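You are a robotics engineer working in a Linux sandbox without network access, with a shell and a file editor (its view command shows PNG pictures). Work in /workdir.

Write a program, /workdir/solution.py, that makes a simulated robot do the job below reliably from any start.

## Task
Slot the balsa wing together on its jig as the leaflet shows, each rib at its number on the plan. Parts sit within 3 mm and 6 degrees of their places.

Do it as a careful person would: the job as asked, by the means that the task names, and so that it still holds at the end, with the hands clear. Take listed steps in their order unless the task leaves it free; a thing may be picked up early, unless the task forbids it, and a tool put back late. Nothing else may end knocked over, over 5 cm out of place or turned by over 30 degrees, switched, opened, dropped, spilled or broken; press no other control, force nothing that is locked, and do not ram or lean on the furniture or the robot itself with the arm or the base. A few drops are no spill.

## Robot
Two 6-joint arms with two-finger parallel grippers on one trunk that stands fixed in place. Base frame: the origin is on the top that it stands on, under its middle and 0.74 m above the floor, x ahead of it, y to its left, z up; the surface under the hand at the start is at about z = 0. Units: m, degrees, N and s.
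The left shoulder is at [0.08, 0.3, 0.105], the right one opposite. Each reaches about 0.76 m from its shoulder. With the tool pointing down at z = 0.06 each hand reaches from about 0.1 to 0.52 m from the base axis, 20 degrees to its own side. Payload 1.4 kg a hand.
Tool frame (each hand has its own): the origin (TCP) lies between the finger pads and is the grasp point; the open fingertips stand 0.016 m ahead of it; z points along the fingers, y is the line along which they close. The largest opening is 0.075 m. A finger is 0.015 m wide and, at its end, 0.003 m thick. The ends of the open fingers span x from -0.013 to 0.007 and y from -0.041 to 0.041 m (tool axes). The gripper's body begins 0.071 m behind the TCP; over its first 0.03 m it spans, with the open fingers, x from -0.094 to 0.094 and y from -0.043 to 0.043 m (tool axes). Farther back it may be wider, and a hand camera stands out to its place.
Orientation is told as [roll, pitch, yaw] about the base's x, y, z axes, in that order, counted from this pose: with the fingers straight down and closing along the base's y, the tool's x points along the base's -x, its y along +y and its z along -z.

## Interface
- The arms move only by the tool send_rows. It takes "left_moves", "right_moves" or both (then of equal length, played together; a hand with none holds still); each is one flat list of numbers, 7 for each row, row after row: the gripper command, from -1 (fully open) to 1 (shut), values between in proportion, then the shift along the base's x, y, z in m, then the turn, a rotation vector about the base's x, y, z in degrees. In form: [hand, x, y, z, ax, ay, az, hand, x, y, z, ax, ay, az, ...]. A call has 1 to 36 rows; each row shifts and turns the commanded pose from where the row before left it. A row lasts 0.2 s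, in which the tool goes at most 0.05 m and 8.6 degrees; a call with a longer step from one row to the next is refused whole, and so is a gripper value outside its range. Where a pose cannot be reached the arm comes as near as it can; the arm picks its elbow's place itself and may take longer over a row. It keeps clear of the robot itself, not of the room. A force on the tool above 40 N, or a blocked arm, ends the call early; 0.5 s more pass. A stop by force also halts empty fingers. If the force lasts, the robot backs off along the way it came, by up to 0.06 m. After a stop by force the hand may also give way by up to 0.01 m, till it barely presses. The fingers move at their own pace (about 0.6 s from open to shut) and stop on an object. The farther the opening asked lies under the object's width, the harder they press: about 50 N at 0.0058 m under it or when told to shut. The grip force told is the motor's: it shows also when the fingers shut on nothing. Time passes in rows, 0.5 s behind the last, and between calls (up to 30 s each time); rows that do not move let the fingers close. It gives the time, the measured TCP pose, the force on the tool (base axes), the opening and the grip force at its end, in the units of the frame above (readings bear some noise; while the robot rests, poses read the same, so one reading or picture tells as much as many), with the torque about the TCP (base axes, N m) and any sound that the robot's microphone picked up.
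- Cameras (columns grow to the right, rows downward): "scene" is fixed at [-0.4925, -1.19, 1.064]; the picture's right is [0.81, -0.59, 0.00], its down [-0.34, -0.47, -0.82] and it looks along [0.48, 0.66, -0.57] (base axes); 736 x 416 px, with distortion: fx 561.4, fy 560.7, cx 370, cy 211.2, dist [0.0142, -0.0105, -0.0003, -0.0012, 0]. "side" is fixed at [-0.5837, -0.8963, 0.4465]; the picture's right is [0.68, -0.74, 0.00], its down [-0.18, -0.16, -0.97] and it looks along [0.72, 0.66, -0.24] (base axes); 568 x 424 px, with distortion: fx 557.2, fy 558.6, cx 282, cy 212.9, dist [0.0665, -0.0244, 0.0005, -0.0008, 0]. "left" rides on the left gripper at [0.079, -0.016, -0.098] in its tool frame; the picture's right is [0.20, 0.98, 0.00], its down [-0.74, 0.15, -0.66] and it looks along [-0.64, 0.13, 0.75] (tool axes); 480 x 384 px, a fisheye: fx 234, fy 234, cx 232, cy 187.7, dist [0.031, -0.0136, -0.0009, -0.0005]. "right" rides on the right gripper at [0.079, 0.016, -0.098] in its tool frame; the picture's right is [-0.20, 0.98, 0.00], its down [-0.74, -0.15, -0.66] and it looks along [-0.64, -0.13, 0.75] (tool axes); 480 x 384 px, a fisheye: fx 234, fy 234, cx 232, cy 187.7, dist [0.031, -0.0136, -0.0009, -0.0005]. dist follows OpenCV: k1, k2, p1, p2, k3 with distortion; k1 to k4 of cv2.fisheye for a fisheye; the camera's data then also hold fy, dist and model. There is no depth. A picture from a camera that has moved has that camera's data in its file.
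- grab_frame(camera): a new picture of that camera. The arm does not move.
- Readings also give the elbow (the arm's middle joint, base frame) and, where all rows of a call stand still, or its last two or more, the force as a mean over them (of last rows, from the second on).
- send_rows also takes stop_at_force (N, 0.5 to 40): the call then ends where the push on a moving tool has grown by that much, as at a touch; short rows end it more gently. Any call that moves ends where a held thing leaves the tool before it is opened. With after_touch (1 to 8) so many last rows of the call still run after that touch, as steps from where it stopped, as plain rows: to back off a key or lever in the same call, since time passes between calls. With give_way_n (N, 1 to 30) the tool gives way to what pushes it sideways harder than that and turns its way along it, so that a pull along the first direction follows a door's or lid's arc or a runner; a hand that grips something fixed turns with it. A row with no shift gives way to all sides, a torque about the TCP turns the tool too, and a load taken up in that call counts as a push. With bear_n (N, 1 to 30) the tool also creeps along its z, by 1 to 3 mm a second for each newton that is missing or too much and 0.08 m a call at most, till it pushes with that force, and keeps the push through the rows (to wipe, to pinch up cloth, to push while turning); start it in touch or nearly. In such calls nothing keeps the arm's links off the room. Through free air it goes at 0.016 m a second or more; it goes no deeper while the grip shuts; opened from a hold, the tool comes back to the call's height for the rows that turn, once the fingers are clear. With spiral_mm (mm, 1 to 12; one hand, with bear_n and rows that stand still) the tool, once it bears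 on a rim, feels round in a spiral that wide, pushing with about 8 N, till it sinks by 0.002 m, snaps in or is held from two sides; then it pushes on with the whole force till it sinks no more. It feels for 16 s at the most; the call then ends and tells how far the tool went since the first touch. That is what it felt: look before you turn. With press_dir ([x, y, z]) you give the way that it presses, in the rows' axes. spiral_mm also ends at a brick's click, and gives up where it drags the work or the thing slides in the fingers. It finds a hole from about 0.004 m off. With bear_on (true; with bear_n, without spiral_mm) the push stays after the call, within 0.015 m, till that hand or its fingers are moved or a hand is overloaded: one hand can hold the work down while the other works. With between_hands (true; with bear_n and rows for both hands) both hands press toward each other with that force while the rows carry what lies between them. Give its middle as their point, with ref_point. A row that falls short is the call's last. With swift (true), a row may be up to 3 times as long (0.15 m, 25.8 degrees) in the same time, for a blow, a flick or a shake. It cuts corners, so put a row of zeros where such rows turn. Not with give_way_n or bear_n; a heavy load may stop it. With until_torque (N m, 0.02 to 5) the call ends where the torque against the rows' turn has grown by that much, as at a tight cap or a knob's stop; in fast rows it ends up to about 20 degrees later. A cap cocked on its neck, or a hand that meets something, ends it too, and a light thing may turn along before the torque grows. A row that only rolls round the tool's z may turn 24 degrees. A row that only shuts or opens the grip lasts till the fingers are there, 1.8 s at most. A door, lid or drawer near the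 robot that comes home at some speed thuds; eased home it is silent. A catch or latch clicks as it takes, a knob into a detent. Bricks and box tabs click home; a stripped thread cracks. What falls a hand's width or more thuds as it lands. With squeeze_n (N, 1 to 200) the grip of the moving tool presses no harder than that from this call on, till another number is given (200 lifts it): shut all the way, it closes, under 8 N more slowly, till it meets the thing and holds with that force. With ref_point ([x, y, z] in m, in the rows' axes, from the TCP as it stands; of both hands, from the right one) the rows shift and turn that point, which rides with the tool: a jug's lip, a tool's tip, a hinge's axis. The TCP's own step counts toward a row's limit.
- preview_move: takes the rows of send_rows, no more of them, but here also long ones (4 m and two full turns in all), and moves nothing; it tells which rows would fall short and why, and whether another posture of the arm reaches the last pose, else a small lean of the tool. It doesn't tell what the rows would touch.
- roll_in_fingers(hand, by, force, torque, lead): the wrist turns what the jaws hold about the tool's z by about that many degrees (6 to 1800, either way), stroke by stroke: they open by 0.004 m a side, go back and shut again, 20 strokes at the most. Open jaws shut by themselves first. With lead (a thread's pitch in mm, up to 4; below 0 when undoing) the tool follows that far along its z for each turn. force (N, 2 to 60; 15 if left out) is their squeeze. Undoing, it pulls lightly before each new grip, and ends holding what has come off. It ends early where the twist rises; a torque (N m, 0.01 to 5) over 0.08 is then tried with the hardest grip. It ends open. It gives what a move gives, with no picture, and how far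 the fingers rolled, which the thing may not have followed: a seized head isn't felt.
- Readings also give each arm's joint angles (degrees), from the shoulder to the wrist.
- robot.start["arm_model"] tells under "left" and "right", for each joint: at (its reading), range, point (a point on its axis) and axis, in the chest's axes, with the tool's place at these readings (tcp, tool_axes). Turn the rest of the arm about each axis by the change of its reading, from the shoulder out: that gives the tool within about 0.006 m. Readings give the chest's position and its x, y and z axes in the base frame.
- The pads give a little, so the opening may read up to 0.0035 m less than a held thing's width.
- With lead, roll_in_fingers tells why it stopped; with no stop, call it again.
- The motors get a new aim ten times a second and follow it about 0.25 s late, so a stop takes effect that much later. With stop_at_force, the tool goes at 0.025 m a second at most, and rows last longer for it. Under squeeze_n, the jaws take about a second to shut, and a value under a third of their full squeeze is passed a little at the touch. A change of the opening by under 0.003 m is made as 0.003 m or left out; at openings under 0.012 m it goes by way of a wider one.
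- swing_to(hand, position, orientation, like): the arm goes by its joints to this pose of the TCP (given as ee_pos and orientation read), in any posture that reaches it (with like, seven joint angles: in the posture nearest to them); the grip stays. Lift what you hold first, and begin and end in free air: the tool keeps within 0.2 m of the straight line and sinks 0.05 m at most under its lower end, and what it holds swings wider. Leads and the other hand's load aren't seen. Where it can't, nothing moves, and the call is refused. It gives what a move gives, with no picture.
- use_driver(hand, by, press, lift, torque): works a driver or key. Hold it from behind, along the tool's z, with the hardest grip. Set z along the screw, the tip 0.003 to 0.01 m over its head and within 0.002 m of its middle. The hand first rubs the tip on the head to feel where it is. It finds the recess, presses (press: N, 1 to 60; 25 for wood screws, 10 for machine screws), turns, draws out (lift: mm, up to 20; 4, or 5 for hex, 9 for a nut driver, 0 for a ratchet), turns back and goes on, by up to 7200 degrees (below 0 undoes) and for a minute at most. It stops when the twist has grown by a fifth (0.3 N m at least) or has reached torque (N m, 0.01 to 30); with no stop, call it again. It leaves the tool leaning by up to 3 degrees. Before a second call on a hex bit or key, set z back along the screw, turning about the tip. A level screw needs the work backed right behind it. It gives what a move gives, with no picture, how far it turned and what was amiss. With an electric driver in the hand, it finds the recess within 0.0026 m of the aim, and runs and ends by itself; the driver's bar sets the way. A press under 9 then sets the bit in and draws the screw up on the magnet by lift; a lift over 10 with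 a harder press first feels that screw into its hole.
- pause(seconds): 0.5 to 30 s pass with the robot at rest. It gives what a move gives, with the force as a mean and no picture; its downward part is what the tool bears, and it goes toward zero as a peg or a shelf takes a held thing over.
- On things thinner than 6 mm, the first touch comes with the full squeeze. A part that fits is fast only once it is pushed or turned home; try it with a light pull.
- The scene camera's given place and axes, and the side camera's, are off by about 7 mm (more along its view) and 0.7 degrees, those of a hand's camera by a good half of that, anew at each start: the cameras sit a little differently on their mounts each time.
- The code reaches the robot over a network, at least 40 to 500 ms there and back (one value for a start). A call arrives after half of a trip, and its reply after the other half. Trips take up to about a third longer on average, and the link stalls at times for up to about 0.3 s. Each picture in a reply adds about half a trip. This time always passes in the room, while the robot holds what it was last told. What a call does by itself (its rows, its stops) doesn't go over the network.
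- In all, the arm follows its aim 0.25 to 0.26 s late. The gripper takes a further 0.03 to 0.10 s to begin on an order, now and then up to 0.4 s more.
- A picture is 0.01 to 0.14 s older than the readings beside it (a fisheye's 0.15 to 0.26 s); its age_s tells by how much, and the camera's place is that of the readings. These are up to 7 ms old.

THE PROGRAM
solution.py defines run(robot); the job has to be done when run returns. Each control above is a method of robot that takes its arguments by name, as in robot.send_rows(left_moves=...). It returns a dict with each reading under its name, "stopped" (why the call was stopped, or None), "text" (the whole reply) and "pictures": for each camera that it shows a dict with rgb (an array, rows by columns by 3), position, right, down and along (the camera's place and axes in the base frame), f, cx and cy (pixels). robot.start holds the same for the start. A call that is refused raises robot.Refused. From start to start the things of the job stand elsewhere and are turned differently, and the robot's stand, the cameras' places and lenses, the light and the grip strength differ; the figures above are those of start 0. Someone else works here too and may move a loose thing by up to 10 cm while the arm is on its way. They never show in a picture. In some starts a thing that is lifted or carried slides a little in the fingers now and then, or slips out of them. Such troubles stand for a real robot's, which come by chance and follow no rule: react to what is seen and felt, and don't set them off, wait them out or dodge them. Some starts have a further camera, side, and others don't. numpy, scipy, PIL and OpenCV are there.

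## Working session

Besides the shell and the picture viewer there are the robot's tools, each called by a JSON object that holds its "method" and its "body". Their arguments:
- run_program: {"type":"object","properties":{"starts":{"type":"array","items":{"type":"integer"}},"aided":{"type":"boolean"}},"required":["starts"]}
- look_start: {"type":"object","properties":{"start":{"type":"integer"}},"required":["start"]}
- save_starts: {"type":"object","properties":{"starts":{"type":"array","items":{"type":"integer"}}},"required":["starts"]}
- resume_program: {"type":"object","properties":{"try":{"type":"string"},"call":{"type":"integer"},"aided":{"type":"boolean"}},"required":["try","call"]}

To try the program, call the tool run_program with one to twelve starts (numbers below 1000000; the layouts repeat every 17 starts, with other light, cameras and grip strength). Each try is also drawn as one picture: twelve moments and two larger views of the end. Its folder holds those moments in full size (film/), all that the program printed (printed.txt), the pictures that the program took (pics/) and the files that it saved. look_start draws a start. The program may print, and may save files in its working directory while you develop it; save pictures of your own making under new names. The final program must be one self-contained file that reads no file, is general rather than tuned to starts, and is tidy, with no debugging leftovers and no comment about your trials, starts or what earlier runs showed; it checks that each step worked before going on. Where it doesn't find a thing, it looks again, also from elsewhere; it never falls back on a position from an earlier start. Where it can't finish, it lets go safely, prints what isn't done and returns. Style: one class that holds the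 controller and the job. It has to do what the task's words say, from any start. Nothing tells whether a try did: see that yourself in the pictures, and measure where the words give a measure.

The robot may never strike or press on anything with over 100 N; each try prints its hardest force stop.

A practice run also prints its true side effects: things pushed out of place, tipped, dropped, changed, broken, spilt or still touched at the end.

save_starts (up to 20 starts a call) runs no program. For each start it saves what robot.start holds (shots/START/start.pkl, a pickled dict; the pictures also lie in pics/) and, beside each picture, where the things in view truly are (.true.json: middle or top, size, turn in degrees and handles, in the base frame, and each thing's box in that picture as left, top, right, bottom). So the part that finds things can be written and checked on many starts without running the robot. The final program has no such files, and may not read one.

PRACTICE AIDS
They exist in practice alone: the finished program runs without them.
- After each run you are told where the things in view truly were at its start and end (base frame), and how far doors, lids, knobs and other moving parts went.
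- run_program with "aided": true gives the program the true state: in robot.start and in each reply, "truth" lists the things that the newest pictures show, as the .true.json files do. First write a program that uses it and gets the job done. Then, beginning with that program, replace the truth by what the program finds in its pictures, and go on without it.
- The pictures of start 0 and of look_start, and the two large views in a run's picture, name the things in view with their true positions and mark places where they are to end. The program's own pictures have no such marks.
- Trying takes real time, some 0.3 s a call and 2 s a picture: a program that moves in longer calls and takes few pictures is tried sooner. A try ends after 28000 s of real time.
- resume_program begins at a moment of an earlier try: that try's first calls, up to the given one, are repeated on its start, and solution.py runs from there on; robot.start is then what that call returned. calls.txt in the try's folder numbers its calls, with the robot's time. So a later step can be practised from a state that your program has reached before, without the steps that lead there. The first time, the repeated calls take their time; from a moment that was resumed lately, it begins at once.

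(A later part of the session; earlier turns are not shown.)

```bash
cd /workdir && ls && cat mk mkfinal && wc -l src/*.py && cat src/d_builder.py
```

```text
dev
final.py
final_017.py
mk
mkfinal
pics
runs
shots
solution.py
src
src_014
src_016
src_017
start0
tools
v
#!/bin/sh
cd /workdir && cat src/[a-z]_*.py > dev/wing.py
#!/bin/sh
# builds the self-contained program
cd /workdir && ./mk && python - <<'P'
import re
s=open('dev/wing.py').read()
s=''.join(l for l in s.splitlines(True) if 'self.say(' not in l and not l.strip().startswith('before = self.things'))
s=re.sub(r'def mmdeg.*\n\n\n','',s)
open('final.py','w').write(s); compile(s,'final.py','exec')
print(len(s.splitlines()),'lines; longest',max(map(len,s.splitlines())))
P
  170 src/a_geometry.py
  243 src/b_shapes.py
  381 src/c_vision.py
  944 src/d_builder.py
 1738 total
# ------------------------------------------------------------- the builder

FIXTURES = ("jig", "rib rack", "stick rack")
TABLE = ((0.08, 0.72), (-0.6, 0.6))
SLACK = np.array([0.13, 0.09, 0.09, 0.12, 0.1, 0.13]) * DEG
SHAKE = np.array([0.5, 0.8, -0.8, 1.3, 1.3, 1.3]) * DEG
FULL_GAP = 75 * MM
HEADROOM = 55 * MM
SQUEEZE = 20
OPENINGS = np.array([3, 5, 8, 14]) * MM
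DETOUR = 2.5
TRIM_STEP = np.repeat([6 * MM, 2 * DEG], 3)
LEAN = np.array([2.5 * MM, 2.5 * MM, 0, 0, 0, 0.6 * DEG])
NEAR_LIMIT = 0.15
LEAFLET_REACH = 0.24
PLAY = (1, 0.3, 0.2), (1, 0.1, 0.2)
SLIDE = (3, 0.1, 1.2), (0.2, 2, 0.1)
SHOVE = (3, 2, 1.5), (2, 1, 1)
GRIPPER_BODY = np.array([(x, y, z) for x, z in ((-95, -50), (-45, -50), (10, -50), (60, -65), (105, -70))
                         for y in range(-45, 46, 9)]) * MM


class WingBuilder:
    """The controller and the job. A step that goes wrong raises RuntimeError and is tried anew."""

    def __init__(self, robot):
        self.robot, self.reading, self.troubles = robot, robot.start, (RuntimeError, robot.Refused)
        self.parts, self.random = make_parts(), np.random.default_rng(0)
        self.shapes = {name: part.shape for name, part in self.parts.items()}
        self.shapes.update(zip(FIXTURES, (jig_shape(), rib_rack_shape(), stick_rack_shape())))
        self.fingers = {side: finger_shape(side) for side in (-1, 1)}
        self.fine_grid, self.coarse_grid = make_grid(*TABLE, 1 * MM), make_grid(*TABLE, 4 * MM)
        unknowns = [*self.shapes, *map(" ".join, product(HANDS, ("foot", "offset", "slack", "camera")))]
        self.blocks = {name: slice(6 * index, 6 * index + 6) for index, name in enumerate(unknowns)}
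        self.covariance = np.zeros((6 * len(unknowns),) * 2)
        self.things, self.last_seen, self.arms, self.far_limit, self.side = {}, {}, {}, 0.155, np.zeros(3)
        for hand in HANDS:
            picture, tool = robot.start["pictures"][hand], self.read_tool(hand)
            chain, mount = make_chain(robot.start, hand), inverse(tool) @ camera_pose(picture)
            self.arms[hand] = Record(chain=chain, lens=make_lens(picture), mount=mount, joints=chain.home,
                                     offset=np.zeros(6), slack=np.zeros(6), trim=np.zeros(6), command=tool,
                                     gap=FULL_GAP, parked=False)
            pivot = adjoint(shift(*chain.points[0]))
            self.believe(f"{hand} foot", None, np.eye(4), pivot @ doubt(3, (0.5, 0.8, 0)) @ pivot.T)
            self.believe(f"{hand} camera", hand, mount, doubt(3.5, 0.35))
            self.renew(f"{hand} offset", np.eye(6) * (2 * DEG) ** 2)
            self.renew(f"{hand} slack", np.diag(SLACK ** 2))
        for one, other in product(HANDS, HANDS):
            self.covariance[self.blocks[f"{one} foot"], self.blocks[f"{other} foot"]] += doubt((30, 30, 0), (0, 0, 6))

    # ---- what is known

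    def renew(self, name, covariance):
        block = self.blocks[name]
        self.covariance[block], self.covariance[:, block] = 0, 0
        self.covariance[block, block] = covariance

    def loosen(self, name, covariance):
        self.covariance[self.blocks[name], self.blocks[name]] += covariance

    def believe(self, name, parent, frame, covariance):
        """Take a thing to be at this pose in a fixture's or a hand's axes (None: the base's)."""
        self.things[name] = Record(parent=parent, frame=frame)
        self.renew(name, covariance)

    def forget(self, name):
        self.last_seen[name] = self.where(name)
        del self.things[name]

    def lose(self, name, reason):
        """End a step because a part isn't as believed; unless a hand holds it, it has to be sought anew."""
        if self.things[name].parent not in HANDS:
            self.forget(name)
        raise RuntimeError(reason)

    def locate(self, name):
        """A pose in the base, and the step in its own axes that a change of each unknown makes."""
        if name is None:
            return np.eye(4), np.zeros((6, len(self.covariance)))
        if name in HANDS:
            arm = self.arms[name]
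            tool, jacobian = forward(arm.chain, arm.joints + arm.offset + arm.slack)
            foot, slopes = self.locate(f"{name} foot")
            slopes = adjoint(inverse(tool)) @ slopes
            for kind in ("offset", "slack"):
                slopes[:, self.blocks[f"{name} {kind}"]] = adjoint(pose(axes=tool[:3, :3].T)) @ jacobian
            return foot @ tool, slopes
        thing = self.things[name]
        parent, slopes = self.locate(thing.parent)
        slopes = adjoint(inverse(thing.frame)) @ slopes
        slopes[:, self.blocks[name]] += np.eye(6)
        return parent @ thing.frame, slopes

    def relate(self, name, other):
        (frame, slopes), (origin, origin_slopes) = self.locate(name), self.locate(other)
        frame = inverse(origin) @ frame
        return frame, slopes - adjoint(inverse(frame)) @ origin_slopes

    def where(self, name, other=None):
        return self.relate(name, other)[0]

    def carried_by(self, parent):
        return [name for name in ORDER if name in self.things and self.things[name].parent == parent]

    def absorb(self, slopes, firmness, pull, floor):
        """One update of the filter by a fit, which is trusted no further than the floor."""
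        across = self.covariance @ slopes.T
        gain = across @ np.linalg.inv(np.eye(6) + firmness @ (slopes @ across + floor))
        change = gain @ pull
        self.covariance -= gain @ firmness @ across.T
        self.covariance = (self.covariance + self.covariance.T) / 2
        for name, thing in self.things.items():
            thing.frame = nudged(thing.frame, change[self.blocks[name]])
        for hand, arm in self.arms.items():
            arm.offset += change[self.blocks[f"{hand} offset"]]
            arm.slack += change[self.blocks[f"{hand} slack"]]

    def heights(self, without=None):
        """The height of what stands on the table, over the fine grid."""
        names = [name for name in self.shapes if name in self.things and name != without]
        return from_above([(self.shapes[name], self.where(name)) for name in names], self.fine_grid)[0]

    def obstacles(self, name):
        """The heights of all but this part, and of the room left for the leaflet that leans back behind the jig."""
        heights = self.heights(without=name)
        x, y, _ = np.moveaxis(apply(self.where(None, "jig"), np.dstack([self.fine_grid.places, heights])), -1, 0)
        return np.maximum(heights, 2 * (x - self.far_limit) * (abs(y) < LEAFLET_REACH), dtype=np.float32)

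    def height_at(self, heights, points):
        return lookup(heights, (points[..., :2] - self.fine_grid.origin) / self.fine_grid.cell)

    def buried(self, points, heights):
        """Whether most of these points lie well within other things."""
        return np.median(self.height_at(cv2.dilate(heights, None, iterations=2), points) - points[:, 2]) > 3 * MM

    # ---- seeing

    def sketch(self, view, trial=()):
        """Draw the fingers, the known things and those on trial (name: pose) as a view would show them."""
        base = inverse(view.camera)
        frames = dict({name: self.where(name) for name in self.shapes if name in self.things}, **dict(trial))
        placed = {name: (self.shapes[name], base @ frame) for name, frame in frames.items()}
        for side, shape in self.fingers.items():
            placed[side] = shape, self.where(view.hand, f"{view.hand} camera") @ shift(y=side * view.gap / 2)
        drawing = draw(view, placed, base[:3, 2])
        view.clear = view.lens.inside & ~grown(covered(drawing, self.fingers) > 0, 4)
        return drawing

    def marks_of(self, view, drawing, names, frame):
        """The marks of drawn things, as those of one body with this pose in the camera."""
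        found = [(edge_marks(view, drawing, name, view.lens.inside if name in self.fingers else view.clear),
                  inverse(frame) @ drawing.placed[name][1]) for name in names]
        found = [item for item in found if item[0]]
        return joined(found) if found else None

    def measure(self, view, name, marks, floor, least=0.38):
        """Fit marks that ride on a thing, and learn from the fit if it is a good one."""
        if not marks:
            return None
        frame, slopes = self.relate(name, f"{view.hand} camera")
        fit = fit_edges(view, marks, frame, slopes @ self.covariance @ slopes.T + floor)
        fit.good = fit.match > least and fit.surprise < 6 and fit.size > 8
        if fit.good:
            self.absorb(slopes, fit.firmness, fit.pull, floor)
            view.camera = self.where(f"{view.hand} camera")
        return fit

    def track(self, view):
        camera = f"{view.hand} camera"
        held = self.carried_by(view.hand)
        fixtures = sorted((name for name in FIXTURES if name in self.things),
                          key=lambda name: norm(self.where(name, view.hand)[:3, 3]))
        drawing = self.sketch(view)
        for name in fixtures[:1]:
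            marks = self.marks_of(view, drawing, [name] + self.carried_by(name), drawing.placed[name][1])
            self.measure(view, name, marks, doubt(0.3, 0.1))
            drawing = self.sketch(view)
        if not held:
            marks = self.marks_of(view, drawing, self.fingers, self.where(view.hand, camera))
            marks = marks and chosen(marks, marks["point"][:, 2] > -45 * MM)
            self.measure(view, view.hand, marks, doubt(0.4, 0.5))
        for name in fixtures + [name for name in ORDER if name in self.things]:
            if norm(drawing.placed[name][1][:3, 3]) < 0.4:
                self.measure(view, name, edge_marks(view, drawing, name, view.clear), doubt(0.1, 0.04))
        return view

    def snap(self, hand):
        view = make_view(self.robot.grab_frame(camera=hand)["pictures"][hand], self.arms[hand].lens)
        view.hand, view.gap, view.camera = hand, self.reading[f"{hand}_finger_gap"], self.where(f"{hand} camera")
        return view

    def look(self, hand):
        return self.track(self.snap(hand))

    def try_place(self, views, members, frame, covariance):
        """Fit a group (name: pose in the group) to views from a guessed pose, without believing in it."""
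        for share in (1, 0.2, 0.03):
            fits, left = [], covariance * share
            for view in views:
                drawing = self.sketch(view, {name: frame @ own for name, own in members.items()})
                seen = inverse(view.camera) @ frame
                marks = self.marks_of(view, drawing, members, seen)
                if marks:
                    fit = fit_edges(view, marks, seen, left)
                    fit.bare = bare_spots(view, drawing, list(members)[-1])
                    frame = view.camera @ fit.frame
                    left = np.linalg.inv(np.linalg.inv(left) + fit.firmness) + doubt(0.6, 0.15)
                    fits.append(fit)
        size = sum(fit.size for fit in fits)
        return Record(frame=frame, fits=fits, size=size, match=sum(fit.size * fit.match for fit in fits) / (size + 1e-9))

    def shows(self, view, name, leeway=0):
        """Whether a view bears out that a part is where it is believed to be, and not elsewhere within the leeway."""
        drawing = self.sketch(view)
        marks, bare = edge_marks(view, drawing, name, view.clear), bare_spots(view, drawing, name)
        if not marks:
            return False
        fit, rival = (fit_edges(view, marks, drawing.placed[name][1], doubt(0.4, 0.1) + more) for more in (0, leeway))
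        self.say('   shows', name, round(fit.match * 100), round(rival.match * 100), round(fit.size), bare.sum(), len(bare))
        return (fit.match > max(0.22, 0.75 * rival.match) and fit.size > 8
                and bare.sum() * self.parts[name].length < 16 * MM * len(bare))

    # ---- moving

    def read_tool(self, hand):
        return shift(*self.reading[f"{hand}_ee_pos"]) @ turn(*self.reading[f"{hand}_orientation"]) @ DOWN

    def bearing(self, hand):
        return self.reading[f"{hand}_contact_force"][2]

    def send(self, hand, commands, rest=2, **options):
        """Play commanded poses, one a row where a row can go that far, and some rows of rest."""
        arm, units = self.arms[hand], np.repeat([1, DEG], 3)
        poses = [arm.command, *commands]
        poses = np.array(poses + poses[-1:] * rest)
        steps = base_step(poses[:-1], poses[1:])
        counts = rows_for(steps, 1.15).astype(int) + 1
        steps = np.repeat(steps / counts[:, None], counts, 0)
        for batch in np.split(steps, range(36, len(steps), 36)):
            rows = np.insert(batch / units, 0, 1 - 2 * arm.gap / FULL_GAP, 1)
            self.reading = self.robot.send_rows(**{f"{hand}_moves": rows.ravel().tolist()}, **options)
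            arm.command, arm.parked = reduce(moved, batch, arm.command), False
            self.note_joints(hand)
            trouble = self.reading["stopped"] or ("out of reach" in self.reading["text"] and "a move fell short")
            if trouble:
                arm.command, arm.trim = self.read_tool(hand), np.zeros(6)
                raise RuntimeError(f"the {hand} arm stopped: {trouble}")

    def note_joints(self, hand):
        """Read an arm's joints; the farther they have turned, the less is left of what was known of their slack."""
        arm, block = self.arms[hand], self.blocks[f"{hand} slack"]
        earlier, arm.joints = arm.joints, backward(arm.chain, self.read_tool(hand))[0]
        kept = 0.94 * np.exp(-abs(arm.joints - earlier).max() / (40 * DEG))
        arm.slack *= kept
        self.covariance[block] *= kept
        self.covariance[:, block] *= kept
        self.loosen(f"{hand} slack", np.diag(SLACK ** 2) * (1 - kept ** 2))
        self.loosen(f"{hand} offset", np.eye(6) * (0.01 * DEG) ** 2)

    def commands_for(self, hand, tools, shake=0):
        """What to command so that the tool truly gets to these poses; a shake frees the joints' friction."""
        arm = self.arms[hand]
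        joints = backward(arm.chain, self.where(None, f"{hand} foot") @ tools)[0] - arm.offset - arm.slack
        joints += (shake * (-1) ** np.arange(len(tools)))[:, None] * SHAKE
        return within_reach(arm.chain, np.array([moved(tool, arm.trim) for tool in forward(arm.chain, joints)[0]]))
< truncated lines 300-699 >
...ised(hand, aim()), 5 * MM)
        if self.arms[hand].gap < self.stance(name, aim()).width + OPENINGS[-1]:
            self.steer(hand, name, lambda: aim(13 * MM), 1.6 * MM)
        self.steer(hand, name, aim, 1.6 * MM)
        self.pinch(hand, name)

    def lift(self, hand, name):
        tool = self.where(hand)
        self.send(hand, self.commands_for(hand, [shift(z=z * MM) @ tool for z in range(2, 22, 3)], 0.5), rest=0)
        self.move(hand, self.raised(hand, tool), speed=0.5, rest=0)
        if not self.holds(hand, name):
            raise RuntimeError(f"the {name} has left the fingers")

    def follow(self, hand, name, descent, level, wiggle=0):
        """Go to a level on a held part's way and learn from the sideways lag. Gives the height and the lag."""
        reach, rows = self.parts[name].length / 2, 32 if wiggle else 6
        tools = np.array(descent.way[::-1]) @ inverse(self.things[name].frame)
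        steps = base_step(np.broadcast_to(tools[0], tools.shape), tools)

        def on_way(height):
            step = np.array([np.interp(height, steps[:, 2], column) for column in steps.T])
            return np.r_[step[:2], height, step[3:]] + descent.probe

        phases = np.linspace(0, np.pi, rows)[:, None]
        sways = wiggle * (2 * np.sin(phases)).clip(0, 1) * np.sin(phases * [10, 8, 0, 0, 0, 6]) * [1, 1, 0, 0, 0, 1.5 / reach]
        path = [moved(tools[0], on_way(height) + descent.lean + sway)
                for height, sway in zip(np.interp(range(rows), [-1, 2], [descent.level, level]), sways)]
        self.send(hand, self.commands_for(hand, path, (np.arange(rows)[::-1] / 4).clip(0, 0.6)), rest=0)
        step = base_step(tools[0], self.where(hand))
        lag = on_way(max(level, step[2] - MM)) - step
        descent.level, descent.lean = level, (descent.lean + 0.5 * lag).clip(-LEAN, LEAN)
        self.say('     down', round(level / MM, 1), mmdeg(step), 'lean', mmdeg(descent.lean)[[0, 1, 5]], 'W' * bool(wiggle), self.bearing(hand))
        return step[2], norm(lag[:2]) + abs(lag[5]) * reach

    def sink(self, hand, name, descent, height):
        """Let a held part down a little at a time till it bears on something. Gives the height at which it does."""
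        stalls = 0
        while stalls < (1 if height < MM else 2 if self.bearing(hand) > 3.5 else 4) and height > -3 * MM:
            earlier = height
            height = self.follow(hand, name, descent, height - (3.3 + 1.5 * stalls) * MM)[0]
            stalls = stalls + 1 if earlier - height < 0.6 * MM or self.bearing(hand) > 7 else 0
        return height

    def work_in(self, hand, name, descent, height, wiggle):
        """Wiggle a part under a light push, so that its notches find their mates, and let it down farther."""
        return self.sink(hand, name, descent, self.follow(hand, name, descent, height - 2 * MM, wiggle)[0])

    def ease(self, hand, name, descent, height):
        """Take the push off a part that is down. A plain stick is then slid up to the root stop."""
        self.follow(hand, name, descent, height - 0.5 * MM)
        if self.parts[name].plain and self.near_seat(name) and height < 4 * MM:
            tool, rootward, slide = self.where(hand), self.where("jig")[:3, 1], 5.5 * MM - self.parts[name].way[-1][1, 3]
            path = [pose(rootward * min(far * MM, slide)) @ tool for far in range(1, 12)]
            self.send(hand, self.commands_for(hand, path, 0.5), rest=0)
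            self.say('   slid', mmdeg(base_step(tool, self.where(hand))), self.reading[hand + '_contact_force'])

    def lower(self, hand, name, way, attempts):
        """Bring a held part down along its way. Where it stays on a rim: lift it, look, and try a little aside."""
        part = self.parts[name]

        def start():
            return way[0] @ inverse(self.things[name].frame)

        self.travel(hand, start())
        self.loosen(name, part_doubt(part, (3, 0, 0.3), (0, 0.3, 0)))
        before = self.things[name].frame
        self.watch(hand, name)
        self.say('   held', mmdeg(own_step(before, self.things[name].frame)))
        self.steer(hand, name, start, 2 * MM)
        descent = Record(way=way, level=way[0][2, 3] - way[-1][2, 3], lean=np.zeros(6), probe=np.zeros(6))
        for attempt in range(1, attempts + 1):
            for _ in range(3):
                height, lag = self.follow(hand, name, descent, descent.level - 0.7 * MM)
                if lag < 0.9 * MM:
                    break
            height = self.sink(hand, name, descent, height)
            if attempts > 1 and height > 1.2 * MM:
                height = self.work_in(hand, name, descent, height, min(1.6 + 0.6 * attempt, 3.4) * MM)
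            self.say('   lowered', round(height / MM, 1), 'probe', mmdeg(descent.probe)[[0, 1, 5]], 'part', mmdeg(own_step(way[-1], self.where(name))), 'in hand', mmdeg(own_step(before, self.things[name].frame)))
            if height < (1.8 + 0.7 * attempt) * MM or attempt == attempts:
                break
            descent.lean /= 2
            self.follow(hand, name, descent, height + 4.5 * MM)
            self.loosen(name, part_doubt(part, (0.3, 0, 0.3), (0, 0.7, 0)))
            self.watch(hand, name)
            descent.probe = self.random.normal(size=6) * [1, 1, 0, 0, 0, 2 / part.length] * 0.2 * MM * attempt
        self.ease(hand, name, descent, height)

    def press_home(self, hand, name):
        """Work a part that stuck on its way into the seat straight down."""
        seat = self.where("jig") @ self.parts[name].seat
        way = [shift(z=20 * MM) @ seat, seat]
        step = base_step(seat @ inverse(self.things[name].frame), self.where(hand))
        descent = Record(way=way, level=step[2], lean=np.zeros(6), probe=step * [1, 1, 0, 0, 0, 1])
        height = self.sink(hand, name, descent, step[2])
        descent.probe = np.zeros(6)
        for wiggle in (2.2 * MM, 3.4 * MM):
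            height = self.work_in(hand, name, descent, height, wiggle) if height > 1.2 * MM else height
        self.ease(hand, name, descent, height)

    def touch(self, name):
        """Bring shut fingers down to a part's top, so that it will go along with them. Gives the hand."""
        part = self.parts[name]
        grips = shift(z=2 * part.shape.middle[2] - apply(part.grips[0], [-3 * MM, 0, FINGERTIP])[2]) @ part.grips
        costs = [self.effort(hand, self.where("jig") @ part.seat @ grips) + part.costs for hand in HANDS]
        hand, grip = np.unravel_index(np.argmin(costs), np.shape(costs))
        hand, grip = HANDS[hand], grips[grip]

        def aim(height):
            frame, top = self.where(name), shift(*part.shape.middle * [1, 1, 2])
            return shift(z=height) @ levelled(frame @ top) @ inverse(top) @ grip

        self.arms[hand].gap = 3 * MM
        self.travel(hand, aim(0))
        self.steer(hand, name, lambda: aim(8 * MM), 1.6 * MM)
        self.believe(name, hand, inverse(grip), doubt(1, 1))
        return hand

    def give_up_hold(self, hand, name):
        """Set the fingers to open a little, for the next part may be close, and expect the part to settle."""
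        part, frame = self.parts[name], self.where(name, "jig")
        if self.near_seat(name) and norm(own_step(part.seat @ part.way[-1], frame)[[part.across, 2]]) < 3 * MM:
            frame = part.seat
        tilts = 1 + part.width / (6 * MM), 7 * MM / part.length / DEG, 0.5
        self.believe(name, "jig", frame, part_doubt(part, (2, 1, 1.5), tilts))
        openings = OPENINGS[:1] if name == "tip block" and self.near_seat(name) else OPENINGS[1:-1]
        self.arms[hand].gap = self.gap_for(name, self.where(hand), openings)

    def release(self, hand, name):
        """Take the strain off the arm, open, and draw the fingers out along their length."""
        tool = self.where(hand)
        self.send(hand, self.commands_for(hand, [tool]), rest=0)
        self.give_up_hold(hand, name)
        self.send(hand, [], rest=3)
        self.move(hand, tool @ shift(z=-20 * MM), speed=0.15, rest=0)
        self.move(hand, self.raised(hand, self.where(hand)), rest=0)

    def recover(self, hand):
        """After trouble: let go of what is in its notches or isn't truly held, rise, and come to rest in free air."""
        arm = self.arms[hand]
        for name in self.carried_by(hand):
            if self.near_seat(name, 8 * MM):
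                self.give_up_hold(hand, name)
            elif not self.holds(hand, name):
                self.forget(name)
        if arm.gap == 0 and not self.carried_by(hand):
            arm.gap = min(FULL_GAP, self.reading[f"{hand}_finger_gap"] + OPENINGS[-1])
        for _ in range(3):
            try:
                self.send(hand, [], rest=3)
                self.move(hand, self.raised(hand, self.where(hand)), speed=0.3)
                self.settle(hand, shift(z=15 * MM) @ self.in_lane(hand, self.raised(hand, self.where(hand))))
                arm.command, arm.trim = self.read_tool(hand), np.zeros(6)
                return
            except self.troubles as trouble:
                print(trouble)

    def near_seat(self, name, limit=12 * MM):
        """Whether all of a part's middle line lies this close to its place in the seat."""
        part = self.parts[name]
        misses = norm(apply(self.where(name, "jig") - part.seat, part.spine)) if name in self.things else np.inf
        return np.max(misses) < limit + part.width / 4

    def seated(self, name):
        """Whether a part lies in its seat; close to it, the notches rule out what a view leaves open sideways."""
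        part = self.parts[name]
        if part.plain and self.where(name, "jig")[1, 1] < -0.3:
            self.believe(name, None, self.where(name) @ about_middle(part.shape, turn(yaw=180)), doubt(1, 0.5))
        frame, slopes = self.relate(name, "jig")
        step, covariance, guided = own_step(part.seat, frame), slopes @ self.covariance @ slopes.T, [part.across, 5]
        notched = step - covariance[:, guided] @ np.linalg.solve(covariance[np.ix_(guided, guided)], step[guided])
        free, notched = (norm(s[:3] + np.cross(s[3:], part.shape.corners)).max() for s in (step, notched))
        self.say('state', name, mmdeg(step), round(free / MM, 1), round(notched / MM, 1), 'truth', self.truly(name))
        return free < 6 * MM and min(free, notched) < 2.6 * MM

    def carry(self, hand, name, rest):
        """Take a held part to its seat, or to a rest; after trouble, once more if it is still held."""
        part = self.parts[name]
        for last in (False, True):
            try:
                if rest is None:
                    return self.lower(hand, name, self.where("jig") @ part.seat @ part.way, 6)
                return self.lower(hand, name, [shift(z=8 * MM) @ rest, rest], 1)
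            except self.troubles as trouble:
                self.say('TROUBLE', trouble)
                self.recover(hand)
                if last or not self.carried_by(hand):
                    raise

    def put_down(self, hand):
        """Set what a hand still holds on the nearest free place."""
        for name in self.carried_by(hand):
            grip = self.stance(name, self.where(hand)).on_floor @ inverse(self.things[name].frame)
            tools = np.array(self.rests(name, self.obstacles(name))) @ grip
            distances = norm(tools[:, :3, 3] - self.where(hand)[:3, 3])
            tool = tools[(self.spare(hand, tools)[0].clip(max=10) - 10 * distances).argmax()]
            self.travel(hand, tool)
            for height in np.arange(20, -5, -3) * MM:
                self.move(hand, shift(z=height) @ tool, speed=0.2, rest=0)
                if self.bearing(hand) > 4:
                    break
            self.release(hand, name)

    def check(self, name):
        """Look at a part; where it is near its seat but doesn't seem to be in it, look from elsewhere too.

        A notched stick that isn't in may be the wrong way round, so its pose is then found anew.
        """
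        views = [self.watch(self.inspect(name), name)]
        if self.near_seat(name) and not self.seated(name):
            views.append(self.watch(self.inspect(name, afresh=True), name))
            if name in ORDER[:3] and not self.seated(name):
                self.find(name, views)

    def fit(self, name):
        """Bring a part into its seat from wherever it is, unless a look shows it there.

        One that has stuck on its way in is pressed home, and if that doesn't help, taken out and put in anew.
        """
        part, pressed, failures = self.parts[name], False, 0
        for _ in range(12):
            try:
                for hand in HANDS:
                    self.put_down(hand)
                if name not in self.things:
                    self.find(name)
                if self.things[name].parent == "jig" or self.near_seat(name):
                    self.check(name)
                if self.seated(name):
                    self.believe(name, "jig", part.seat, part_doubt(part, *PLAY))
                    return
                built_in = any(map(self.near_seat, ORDER[ORDER.index(name) + 1:]))
                hemmed_in = name == "tip block" and self.where(name, "jig")[2, 1] < 0.15
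                pressed = self.near_seat(name) and (built_in or hemmed_in or not pressed)
                if pressed and name == "tip block":
                    hand = self.touch(name)
                else:
                    hand, grip, rest = self.plan(name, failures)
                    self.grasp(hand, name, grip)
                if pressed:
                    self.press_home(hand, name)
                else:
                    self.lift(hand, name)
                    self.carry(hand, name, rest)
                self.release(hand, name)
            except self.troubles as trouble:
                self.say('TROUBLE', trouble)
                print(trouble)
                failures += 1
                for hand in HANDS:
                    if not self.arms[hand].parked:
                        self.recover(hand)
        raise LookupError(f"the {name} doesn't go into its seat")

    def run(self):
        """Fit the parts in the leaflet's order, and go over them all once more."""
        left_to_do = list(ORDER)
        try:
            self.survey()
            while left_to_do:
                self.fit(left_to_do[0])
                left_to_do.pop(0)
            for name in ORDER[1:-1]:
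                self.fit(name)
            print("The wing is slotted together.")
        except (LookupError, *self.troubles) as trouble:
            print(f"Not done, for {trouble}. Left to fit: {', '.join(left_to_do) or 'nothing'}.")
        for hand in HANDS:
            try:
                self.put_down(hand)
                self.park(hand)
            except self.troubles as trouble:
                print(trouble)


def mmdeg(s): return np.asarray(s) / np.repeat([MM, DEG], 3)


def run(robot):
    WingBuilder(robot).run()
```

```bash
cd /workdir && sed -n 240,480p src/d_builder.py
```

```text
            rows = np.insert(batch / units, 0, 1 - 2 * arm.gap / FULL_GAP, 1)
            self.reading = self.robot.send_rows(**{f"{hand}_moves": rows.ravel().tolist()}, **options)
            arm.command, arm.parked = reduce(moved, batch, arm.command), False
            self.note_joints(hand)
            trouble = self.reading["stopped"] or ("out of reach" in self.reading["text"] and "a move fell short")
            if trouble:
                arm.command, arm.trim = self.read_tool(hand), np.zeros(6)
                raise RuntimeError(f"the {hand} arm stopped: {trouble}")

    def note_joints(self, hand):
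        """Read an arm's joints; the farther they have turned, the less is left of what was known of their slack."""
        arm, block = self.arms[hand], self.blocks[f"{hand} slack"]
        earlier, arm.joints = arm.joints, backward(arm.chain, self.read_tool(hand))[0]
        kept = 0.94 * np.exp(-abs(arm.joints - earlier).max() / (40 * DEG))
        arm.slack *= kept
        self.covariance[block] *= kept
        self.covariance[:, block] *= kept
        self.loosen(f"{hand} slack", np.diag(SLACK ** 2) * (1 - kept ** 2))
        self.loosen(f"{hand} offset", np.eye(6) * (0.01 * DEG) ** 2)

    def commands_for(self, hand, tools, shake=0):
        """What to command so that the tool truly gets to these poses; a shake frees the joints' friction."""
        arm = self.arms[hand]
        joints = backward(arm.chain, self.where(None, f"{hand} foot") @ tools)[0] - arm.offset - arm.slack
        joints += (shake * (-1) ** np.arange(len(tools)))[:, None] * SHAKE
        return within_reach(arm.chain, np.array([moved(tool, arm.trim) for tool in forward(arm.chain, joints)[0]]))

    def move(self, hand, *tools, speed=1.0, rest=2):
        """Go through these poses on straight lines, turning the way that the wrist can without dipping the load."""
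        arm, commands = self.arms[hand], []
        corners = np.array([arm.command, *self.commands_for(hand, tools)])
        joints, share = backward(arm.chain, corners)[0], np.linspace(0, 1, 200)[:, None]
        for start, end, first, last in zip(corners, corners[1:], joints, joints[1:]):
            frames = forward(arm.chain, first + (last - first) * share)[0]
            frames[:, :3, 3] = start[:3, 3] + (end[:3, 3] - start[:3, 3]) * share
            lows = self.lowest(hand, frames)
            frames[:, 2, 3] += (min(lows[0], lows[-1]) - lows).clip(0)
            frames = within_reach(arm.chain, frames)
            rows = np.cumsum(rows_for(base_step(frames[:-1], frames[1:]), speed))
            commands += list(frames[1:][np.searchsorted(rows, np.linspace(0, rows[-1], int(rows[-1]) + 2)[1:])])
        self.send(hand, commands, rest)

    def settle(self, hand, tool):
        """Go to a pose near by and shake the joints free of their friction."""
        self.move(hand, tool, speed=0.3, rest=0)
        self.send(hand, self.commands_for(hand, [tool] * 10, np.linspace(1.2, 0, 10)))

    def lowest(self, hand, tools):
        """The height of the lowest point of the fingertips and what they hold, at each of these poses."""
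        load = [apply(self.things[name].frame, self.shapes[name].corners) for name in self.carried_by(hand)]
        return (tools[..., 2, :3] @ np.vstack([[0, 0, FINGERTIP], *load]).T).min(-1) + tools[..., 2, 3]

    def raised(self, hand, tool):
        """A pose lifted till the hand and its load clear everything on the table."""
        return shift(z=max(0, HEADROOM - self.lowest(hand, tool))) @ tool

    def in_lane(self, hand, tool):
        """A pose shifted to where the hand and its load can turn between the robot and the leaflet."""
        jig, middle, radius = self.where("jig"), tool[:3, 3], 0.06
        for name in self.carried_by(hand):
            middle = apply(tool @ self.things[name].frame, self.shapes[name].middle)
            radius = self.parts[name].length / 2
        back = min(0, self.far_limit - radius - apply(inverse(jig), middle)[0])
        return shift(max(back, NEAR_LIMIT + radius - middle[0])) @ tool

    def travel(self, hand, tool):
        """Go over everything to above a pose, with the other arm out of the way."""
        self.park(HANDS[hand == HANDS[0]])
        start, end = self.raised(hand, self.where(hand)), self.raised(hand, tool)
        far = "jig" in self.things and norm(base_step(start, end) / np.repeat([0.05, 15 * DEG], 3)) > 1
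        self.move(hand, start, *[self.in_lane(hand, corner) for corner in (start, end) if far], end)

    def aside(self, hand, x, y, z, yaw=0):
        """A pose with the fingers down; y and yaw count toward the hand's own side."""
        side = np.sign(self.arms[hand].chain.points[0, 1])
        return shift(x, side * y, z) @ turn(yaw=side * yaw) @ DOWN

    def park(self, hand):
        if not self.arms[hand].parked:
            self.move(hand, self.raised(hand, self.where(hand)), self.aside(hand, 0.24, 0.42, 0.13, 30))
            self.arms[hand].parked = True

    def spare(self, hand, tools):
        """For these poses: how many degrees an arm's joints have to spare, and its elbow's bend."""
        arm = self.arms[hand]
        joints, reached = backward(arm.chain, self.where(None, f"{hand} foot") @ tools)
        joints -= arm.offset
        spare = np.minimum(joints - arm.chain.limits[0], arm.chain.limits[1] - joints).min(-1) / DEG
        return np.where(reached, spare, -20), joints[..., 2] / DEG

    def effort(self, hand, tools):
        """How awkward these poses are for an arm; infinite where it has no room to spare."""
        spare, elbow = self.spare(hand, tools)
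        return np.where((spare > 5) & (elbow > 20), (2.4 - spare / 6).clip(0) ** 2 + (2 - elbow / 35).clip(0) ** 2, np.inf)

    # ---- finding things

    def chart(self, views, heights, part=None):
        """A top view without the wood that known parts explain or that can't be this part's."""
        known = [name for name in ORDER if name in self.things]
        for view in views:
            explained = covered(self.sketch(view), known) > 0
            view.explained = grown(explained | other_wood(view, part.shape) if part else explained, 2)
        return mosaic(views, self.coarse_grid, heights + np.zeros(self.coarse_grid.places.shape[:2]))

    def best_views(self, views, name, frame):
        return sorted(views, key=lambda view: -visibility(view.lens, view.clear, view.camera, self.shapes[name], frame))

    def inspect(self, name, afresh=False):
        """Bring an open hand to where its camera sees a part best; afresh, from another side than last time."""
        shape, frame = self.shapes[name], self.where(name)
        middle = apply(frame, shape.middle)
        tools = [shift(*middle[:2]) @ turn(yaw=yaw) @ shift(x, y, 0.09) @ DOWN
                 for x, y, yaw in product(np.arange(-0.15, 0.1, 0.04), np.arange(-0.16, 0.17, 0.04), range(-150, 151, 30))]
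        tools, options = np.array([tool for tool in tools if 0.17 < tool[0, 3] < 0.43]), []
        tools = tools[self.clashes(shift(z=-25 * MM) @ tools, FULL_GAP, self.obstacles(name)) == 0]
        for hand, arm in self.arms.items():
            for tool, effort in zip(tools, self.effort(hand, tools)):
                camera = tool @ arm.mount
                if effort < np.inf and not (afresh and self.side @ unit(camera[:3, 3] - middle) > 0.85):
                    merit = visibility(arm.lens, arm.clear, camera, shape, frame)
                    options.append((merit / (4 + arm.parked + effort), hand, tool))
        _, hand, tool = max(options, key=lambda option: option[0])
        self.arms[hand].gap, self.side = FULL_GAP, unit((tool @ self.arms[hand].mount)[:3, 3] - middle)
        self.travel(hand, tool)
        return hand

    def sweep(self, hand, attempt=0):
        """Look over a hand's half of the table, from other places at each attempt."""
        views, wander = [], np.random.default_rng(attempt).uniform(-1, 1, (4, 4)) * [0.02, 0.05, 0.01, 20] * bool(attempt)
        self.arms[hand].gap = FULL_GAP
        for place in wander + [(0.27, 0.05, 0.13, 0), (0.36, 0.1, 0.1, -80), (0.35, 0.24, 0.12, -80), (0.34, 0.38, 0.12, 0)]:
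            self.travel(hand, self.where(f"{hand} foot") @ self.aside(hand, *place))
            views.append(self.look(hand))
        return views

    def find_fixture(self, name, views):
        """Seek the jig, or a rack with its parts in it, in these views."""
        members = {name: np.eye(4), **RACKS.get(name, {})}
        guesses = likely_places([(self.shapes[member], frame) for member, frame in members.items()],
                                *self.chart(views, 15 * MM), self.coarse_grid, [0, 1] if name in RACKS else [1, 2], 3)
        trials = [self.try_place(self.best_views(views, name, frame)[:1], members, frame, doubt(7, 2))
                  for frame in guesses]
        self.say(name, [(round(t.match, 2), round(t.size), (t.frame[:3, 3] * 1e3).round()) for t in trials])
        trials = [trial for trial in trials if trial.match > (0.2 if name in RACKS else 0.5) and trial.size > 100]
        best = max(trials, key=lambda trial: trial.size * (trial.match - 0.15), default=None)
        if best and name not in self.things:
            level = shift(z=-best.frame[2, 3]) @ levelled(best.frame)
            self.believe(name, None, level, doubt((2, 2, 0.2), (0.05, 0.05, 0.7)) * (name in RACKS))
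            for member, frame in RACKS.get(name, {}).items():
                self.believe(member, name, frame, part_doubt(self.parts[member], *PLAY))
        return best

    def calibrate(self, hand):
        """Find the jig, by which all places are reckoned, and learn an arm's errors from looks at it."""
        arm = self.arms[hand]
        for x, y in ((0.26, 0.06), (0.24, -0.02), (0.26, 0.2), (0.34, 0.1), (0.2, 0.1), (0.3, 0.35)):
            self.travel(hand, self.aside(hand, x, y, 0.12))
            view = self.snap(hand)
            trial = self.find_fixture("jig", [view])
            if trial:
                break
        else:
            raise RuntimeError("the jig isn't to be seen")
        fit, arm.clear = trial.fits[0], view.clear
        for floor in (doubt(6, 2), doubt(2, 0.6), doubt(0.7, 0.2)):
            frame, slopes = self.relate("jig", f"{hand} camera")
            self.absorb(slopes, fit.firmness, fit.firmness @ own_step(frame, fit.frame), floor)
        for *place, gap in ((0, 0.08, 0.07, 0, 20), (0.04, 0.04, 0.08, -45, 50), (0.04, 0.05, 0.11, -90, 20)):
            arm.gap = gap * MM
            self.travel(hand, self.where("jig") @ self.aside(hand, *place))
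            self.look(hand)

    def number_ribs(self, views):
        """Tell the ribs in the rack apart by where their tails end. Gives those that aren't among them."""
        reach, wood, looks = np.arange(66, 110, 0.5), 0, 0
        line = np.stack(np.broadcast_arrays(reach, np.arange(-2, 3)[:, None], 7), -1) * MM
        for view in views:
            rack = inverse(view.camera) @ self.where("rib rack")
            pixels = project(view.lens, np.array([apply(rack @ slot, line) for slot in RIB_SLOTS]))
            clear = lookup(view.clear, pixels).all(1)
            wood, looks = wood + resample(view.traits[..., 0], pixels).max(1) * clear, looks + clear
        tails = reach[0] + (wood / looks.clip(1)).sum(1) / 2 - 1
        misses = abs(tails - rib_tail(np.arange(1, 10))[:, None]).clip(0, 3)
        slots = linear_sum_assignment(misses)[1]
        self.say('tails', slots, tails[slots] - rib_tail(np.arange(1, 10)))
        for name, slot in zip(RIBS, slots):
            self.believe(name, "rib rack", RIB_SLOTS[slot], part_doubt(self.parts[name], *PLAY))
        return [name for name, miss, slot in zip(RIBS, misses, slots) if miss[slot] > 2.5]

    def find_rack(self, rack, views):
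        for attempt in range(1, 5):
            if self.find_fixture(rack, views):
                views = [self.look(self.inspect(name)) for name in list(RACKS[rack])[1::3]]
                unmatched = self.number_ribs(views) if rack == "rib rack" else []
                absent = [name for name in RACKS[rack]
                          if name in unmatched or not any(self.shows(view, name) for view in views)]
                found = len(absent) <= 0.6 * len(RACKS[rack])
                self.say('absent', absent)
                for name in absent if found else [rack, *RACKS[rack]]:
                    del self.things[name]
                if found:
                    return views
            views = [view for hand in HANDS for view in self.sweep(hand, attempt)]
        raise LookupError(f"the {rack} isn't to be seen")

    def try_part(self, views, name, frame, rough=True):
        """Fit a part to views from a guessed pose, and score the fit; a stick is tried either way round."""
        part, views = self.parts[name], self.best_views(views, name, frame)
        if rough:
            covariance = part_doubt(part, (20, 5, 6), (0.3, 1 / part.length, 1 / part.length))
            frame = fit_wood(views[:4], part.shape, frame, covariance)
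        covariance = part_doubt(part, (3, 1.5, 1.5), (1 + part.width / (8 * MM), 0.3 / part.length, 1))
        trials = [self.try_place(views[:2], {name: np.eye(4)}, frame, covariance)]
        if name in STICKS and trials[0].match > 0.25:
            first, slides = trials.pop().frame, np.arange(-48, 49) * MM
            for frame in (first, first @ about_middle(part.shape, turn(yaw=180))):
                scores = sum(slide_scores(view, edge_marks(view, self.sketch(view, {name: frame}), name, view.clear),
                                          inverse(view.camera) @ frame, slides) for view in views[:2])
                self.say('   cand slide', slides[scores.argmax()] / MM, scores.max().round(1), np.median(scores).round(1))
                frame = frame @ shift(y=slides[scores.argmax()])
                trials.append(self.try_place(views[:2], {name: np.eye(4)}, frame, doubt(1.5, 0.7)))
        for trial in trials:
            bare = np.concatenate([[1]] + [fit.bare for fit in trial.fits])
            trial.score = trial.size * (trial.match - 0.25) - bare.sum() / 5
            trial.good = trial.match > 0.33 and trial.size > 30 and bare.mean() * part.length < 16 * MM
            self.say('   cand', name, round(trial.score, 1), (trial.frame[:3, 3] * 1e3).round(), round(np.arctan2(trial.frame[1, 0], trial.frame[0, 0]) / DEG), round(trial.match, 2), round(trial.size), bare.sum(), len(bare))
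        return [trial for trial in trials if trial.good]

    def spot(self, name, views):
        """Seek a part in the wood that no other part explains: where it is believed to be, or else all over.

        One that was lost may lean on something or lie on its side.
        """
        part, grid, all_over = self.parts[name], self.coarse_grid, name not in self.things
        if not all_over:
            self.forget(name)
        likely = [self.last_seen[name]] + [self.where("jig") @ part.seat] * all_over if name in self.last_seen else []
        heights, guesses = self.heights(), list(likely)
        bed = cv2.morphologyEx(heights, cv2.MORPH_CLOSE, np.ones((41, 41), np.uint8))
        chart = self.chart(views, self.height_at(bed, grid.places) + part.shape.middle[2], part)
```

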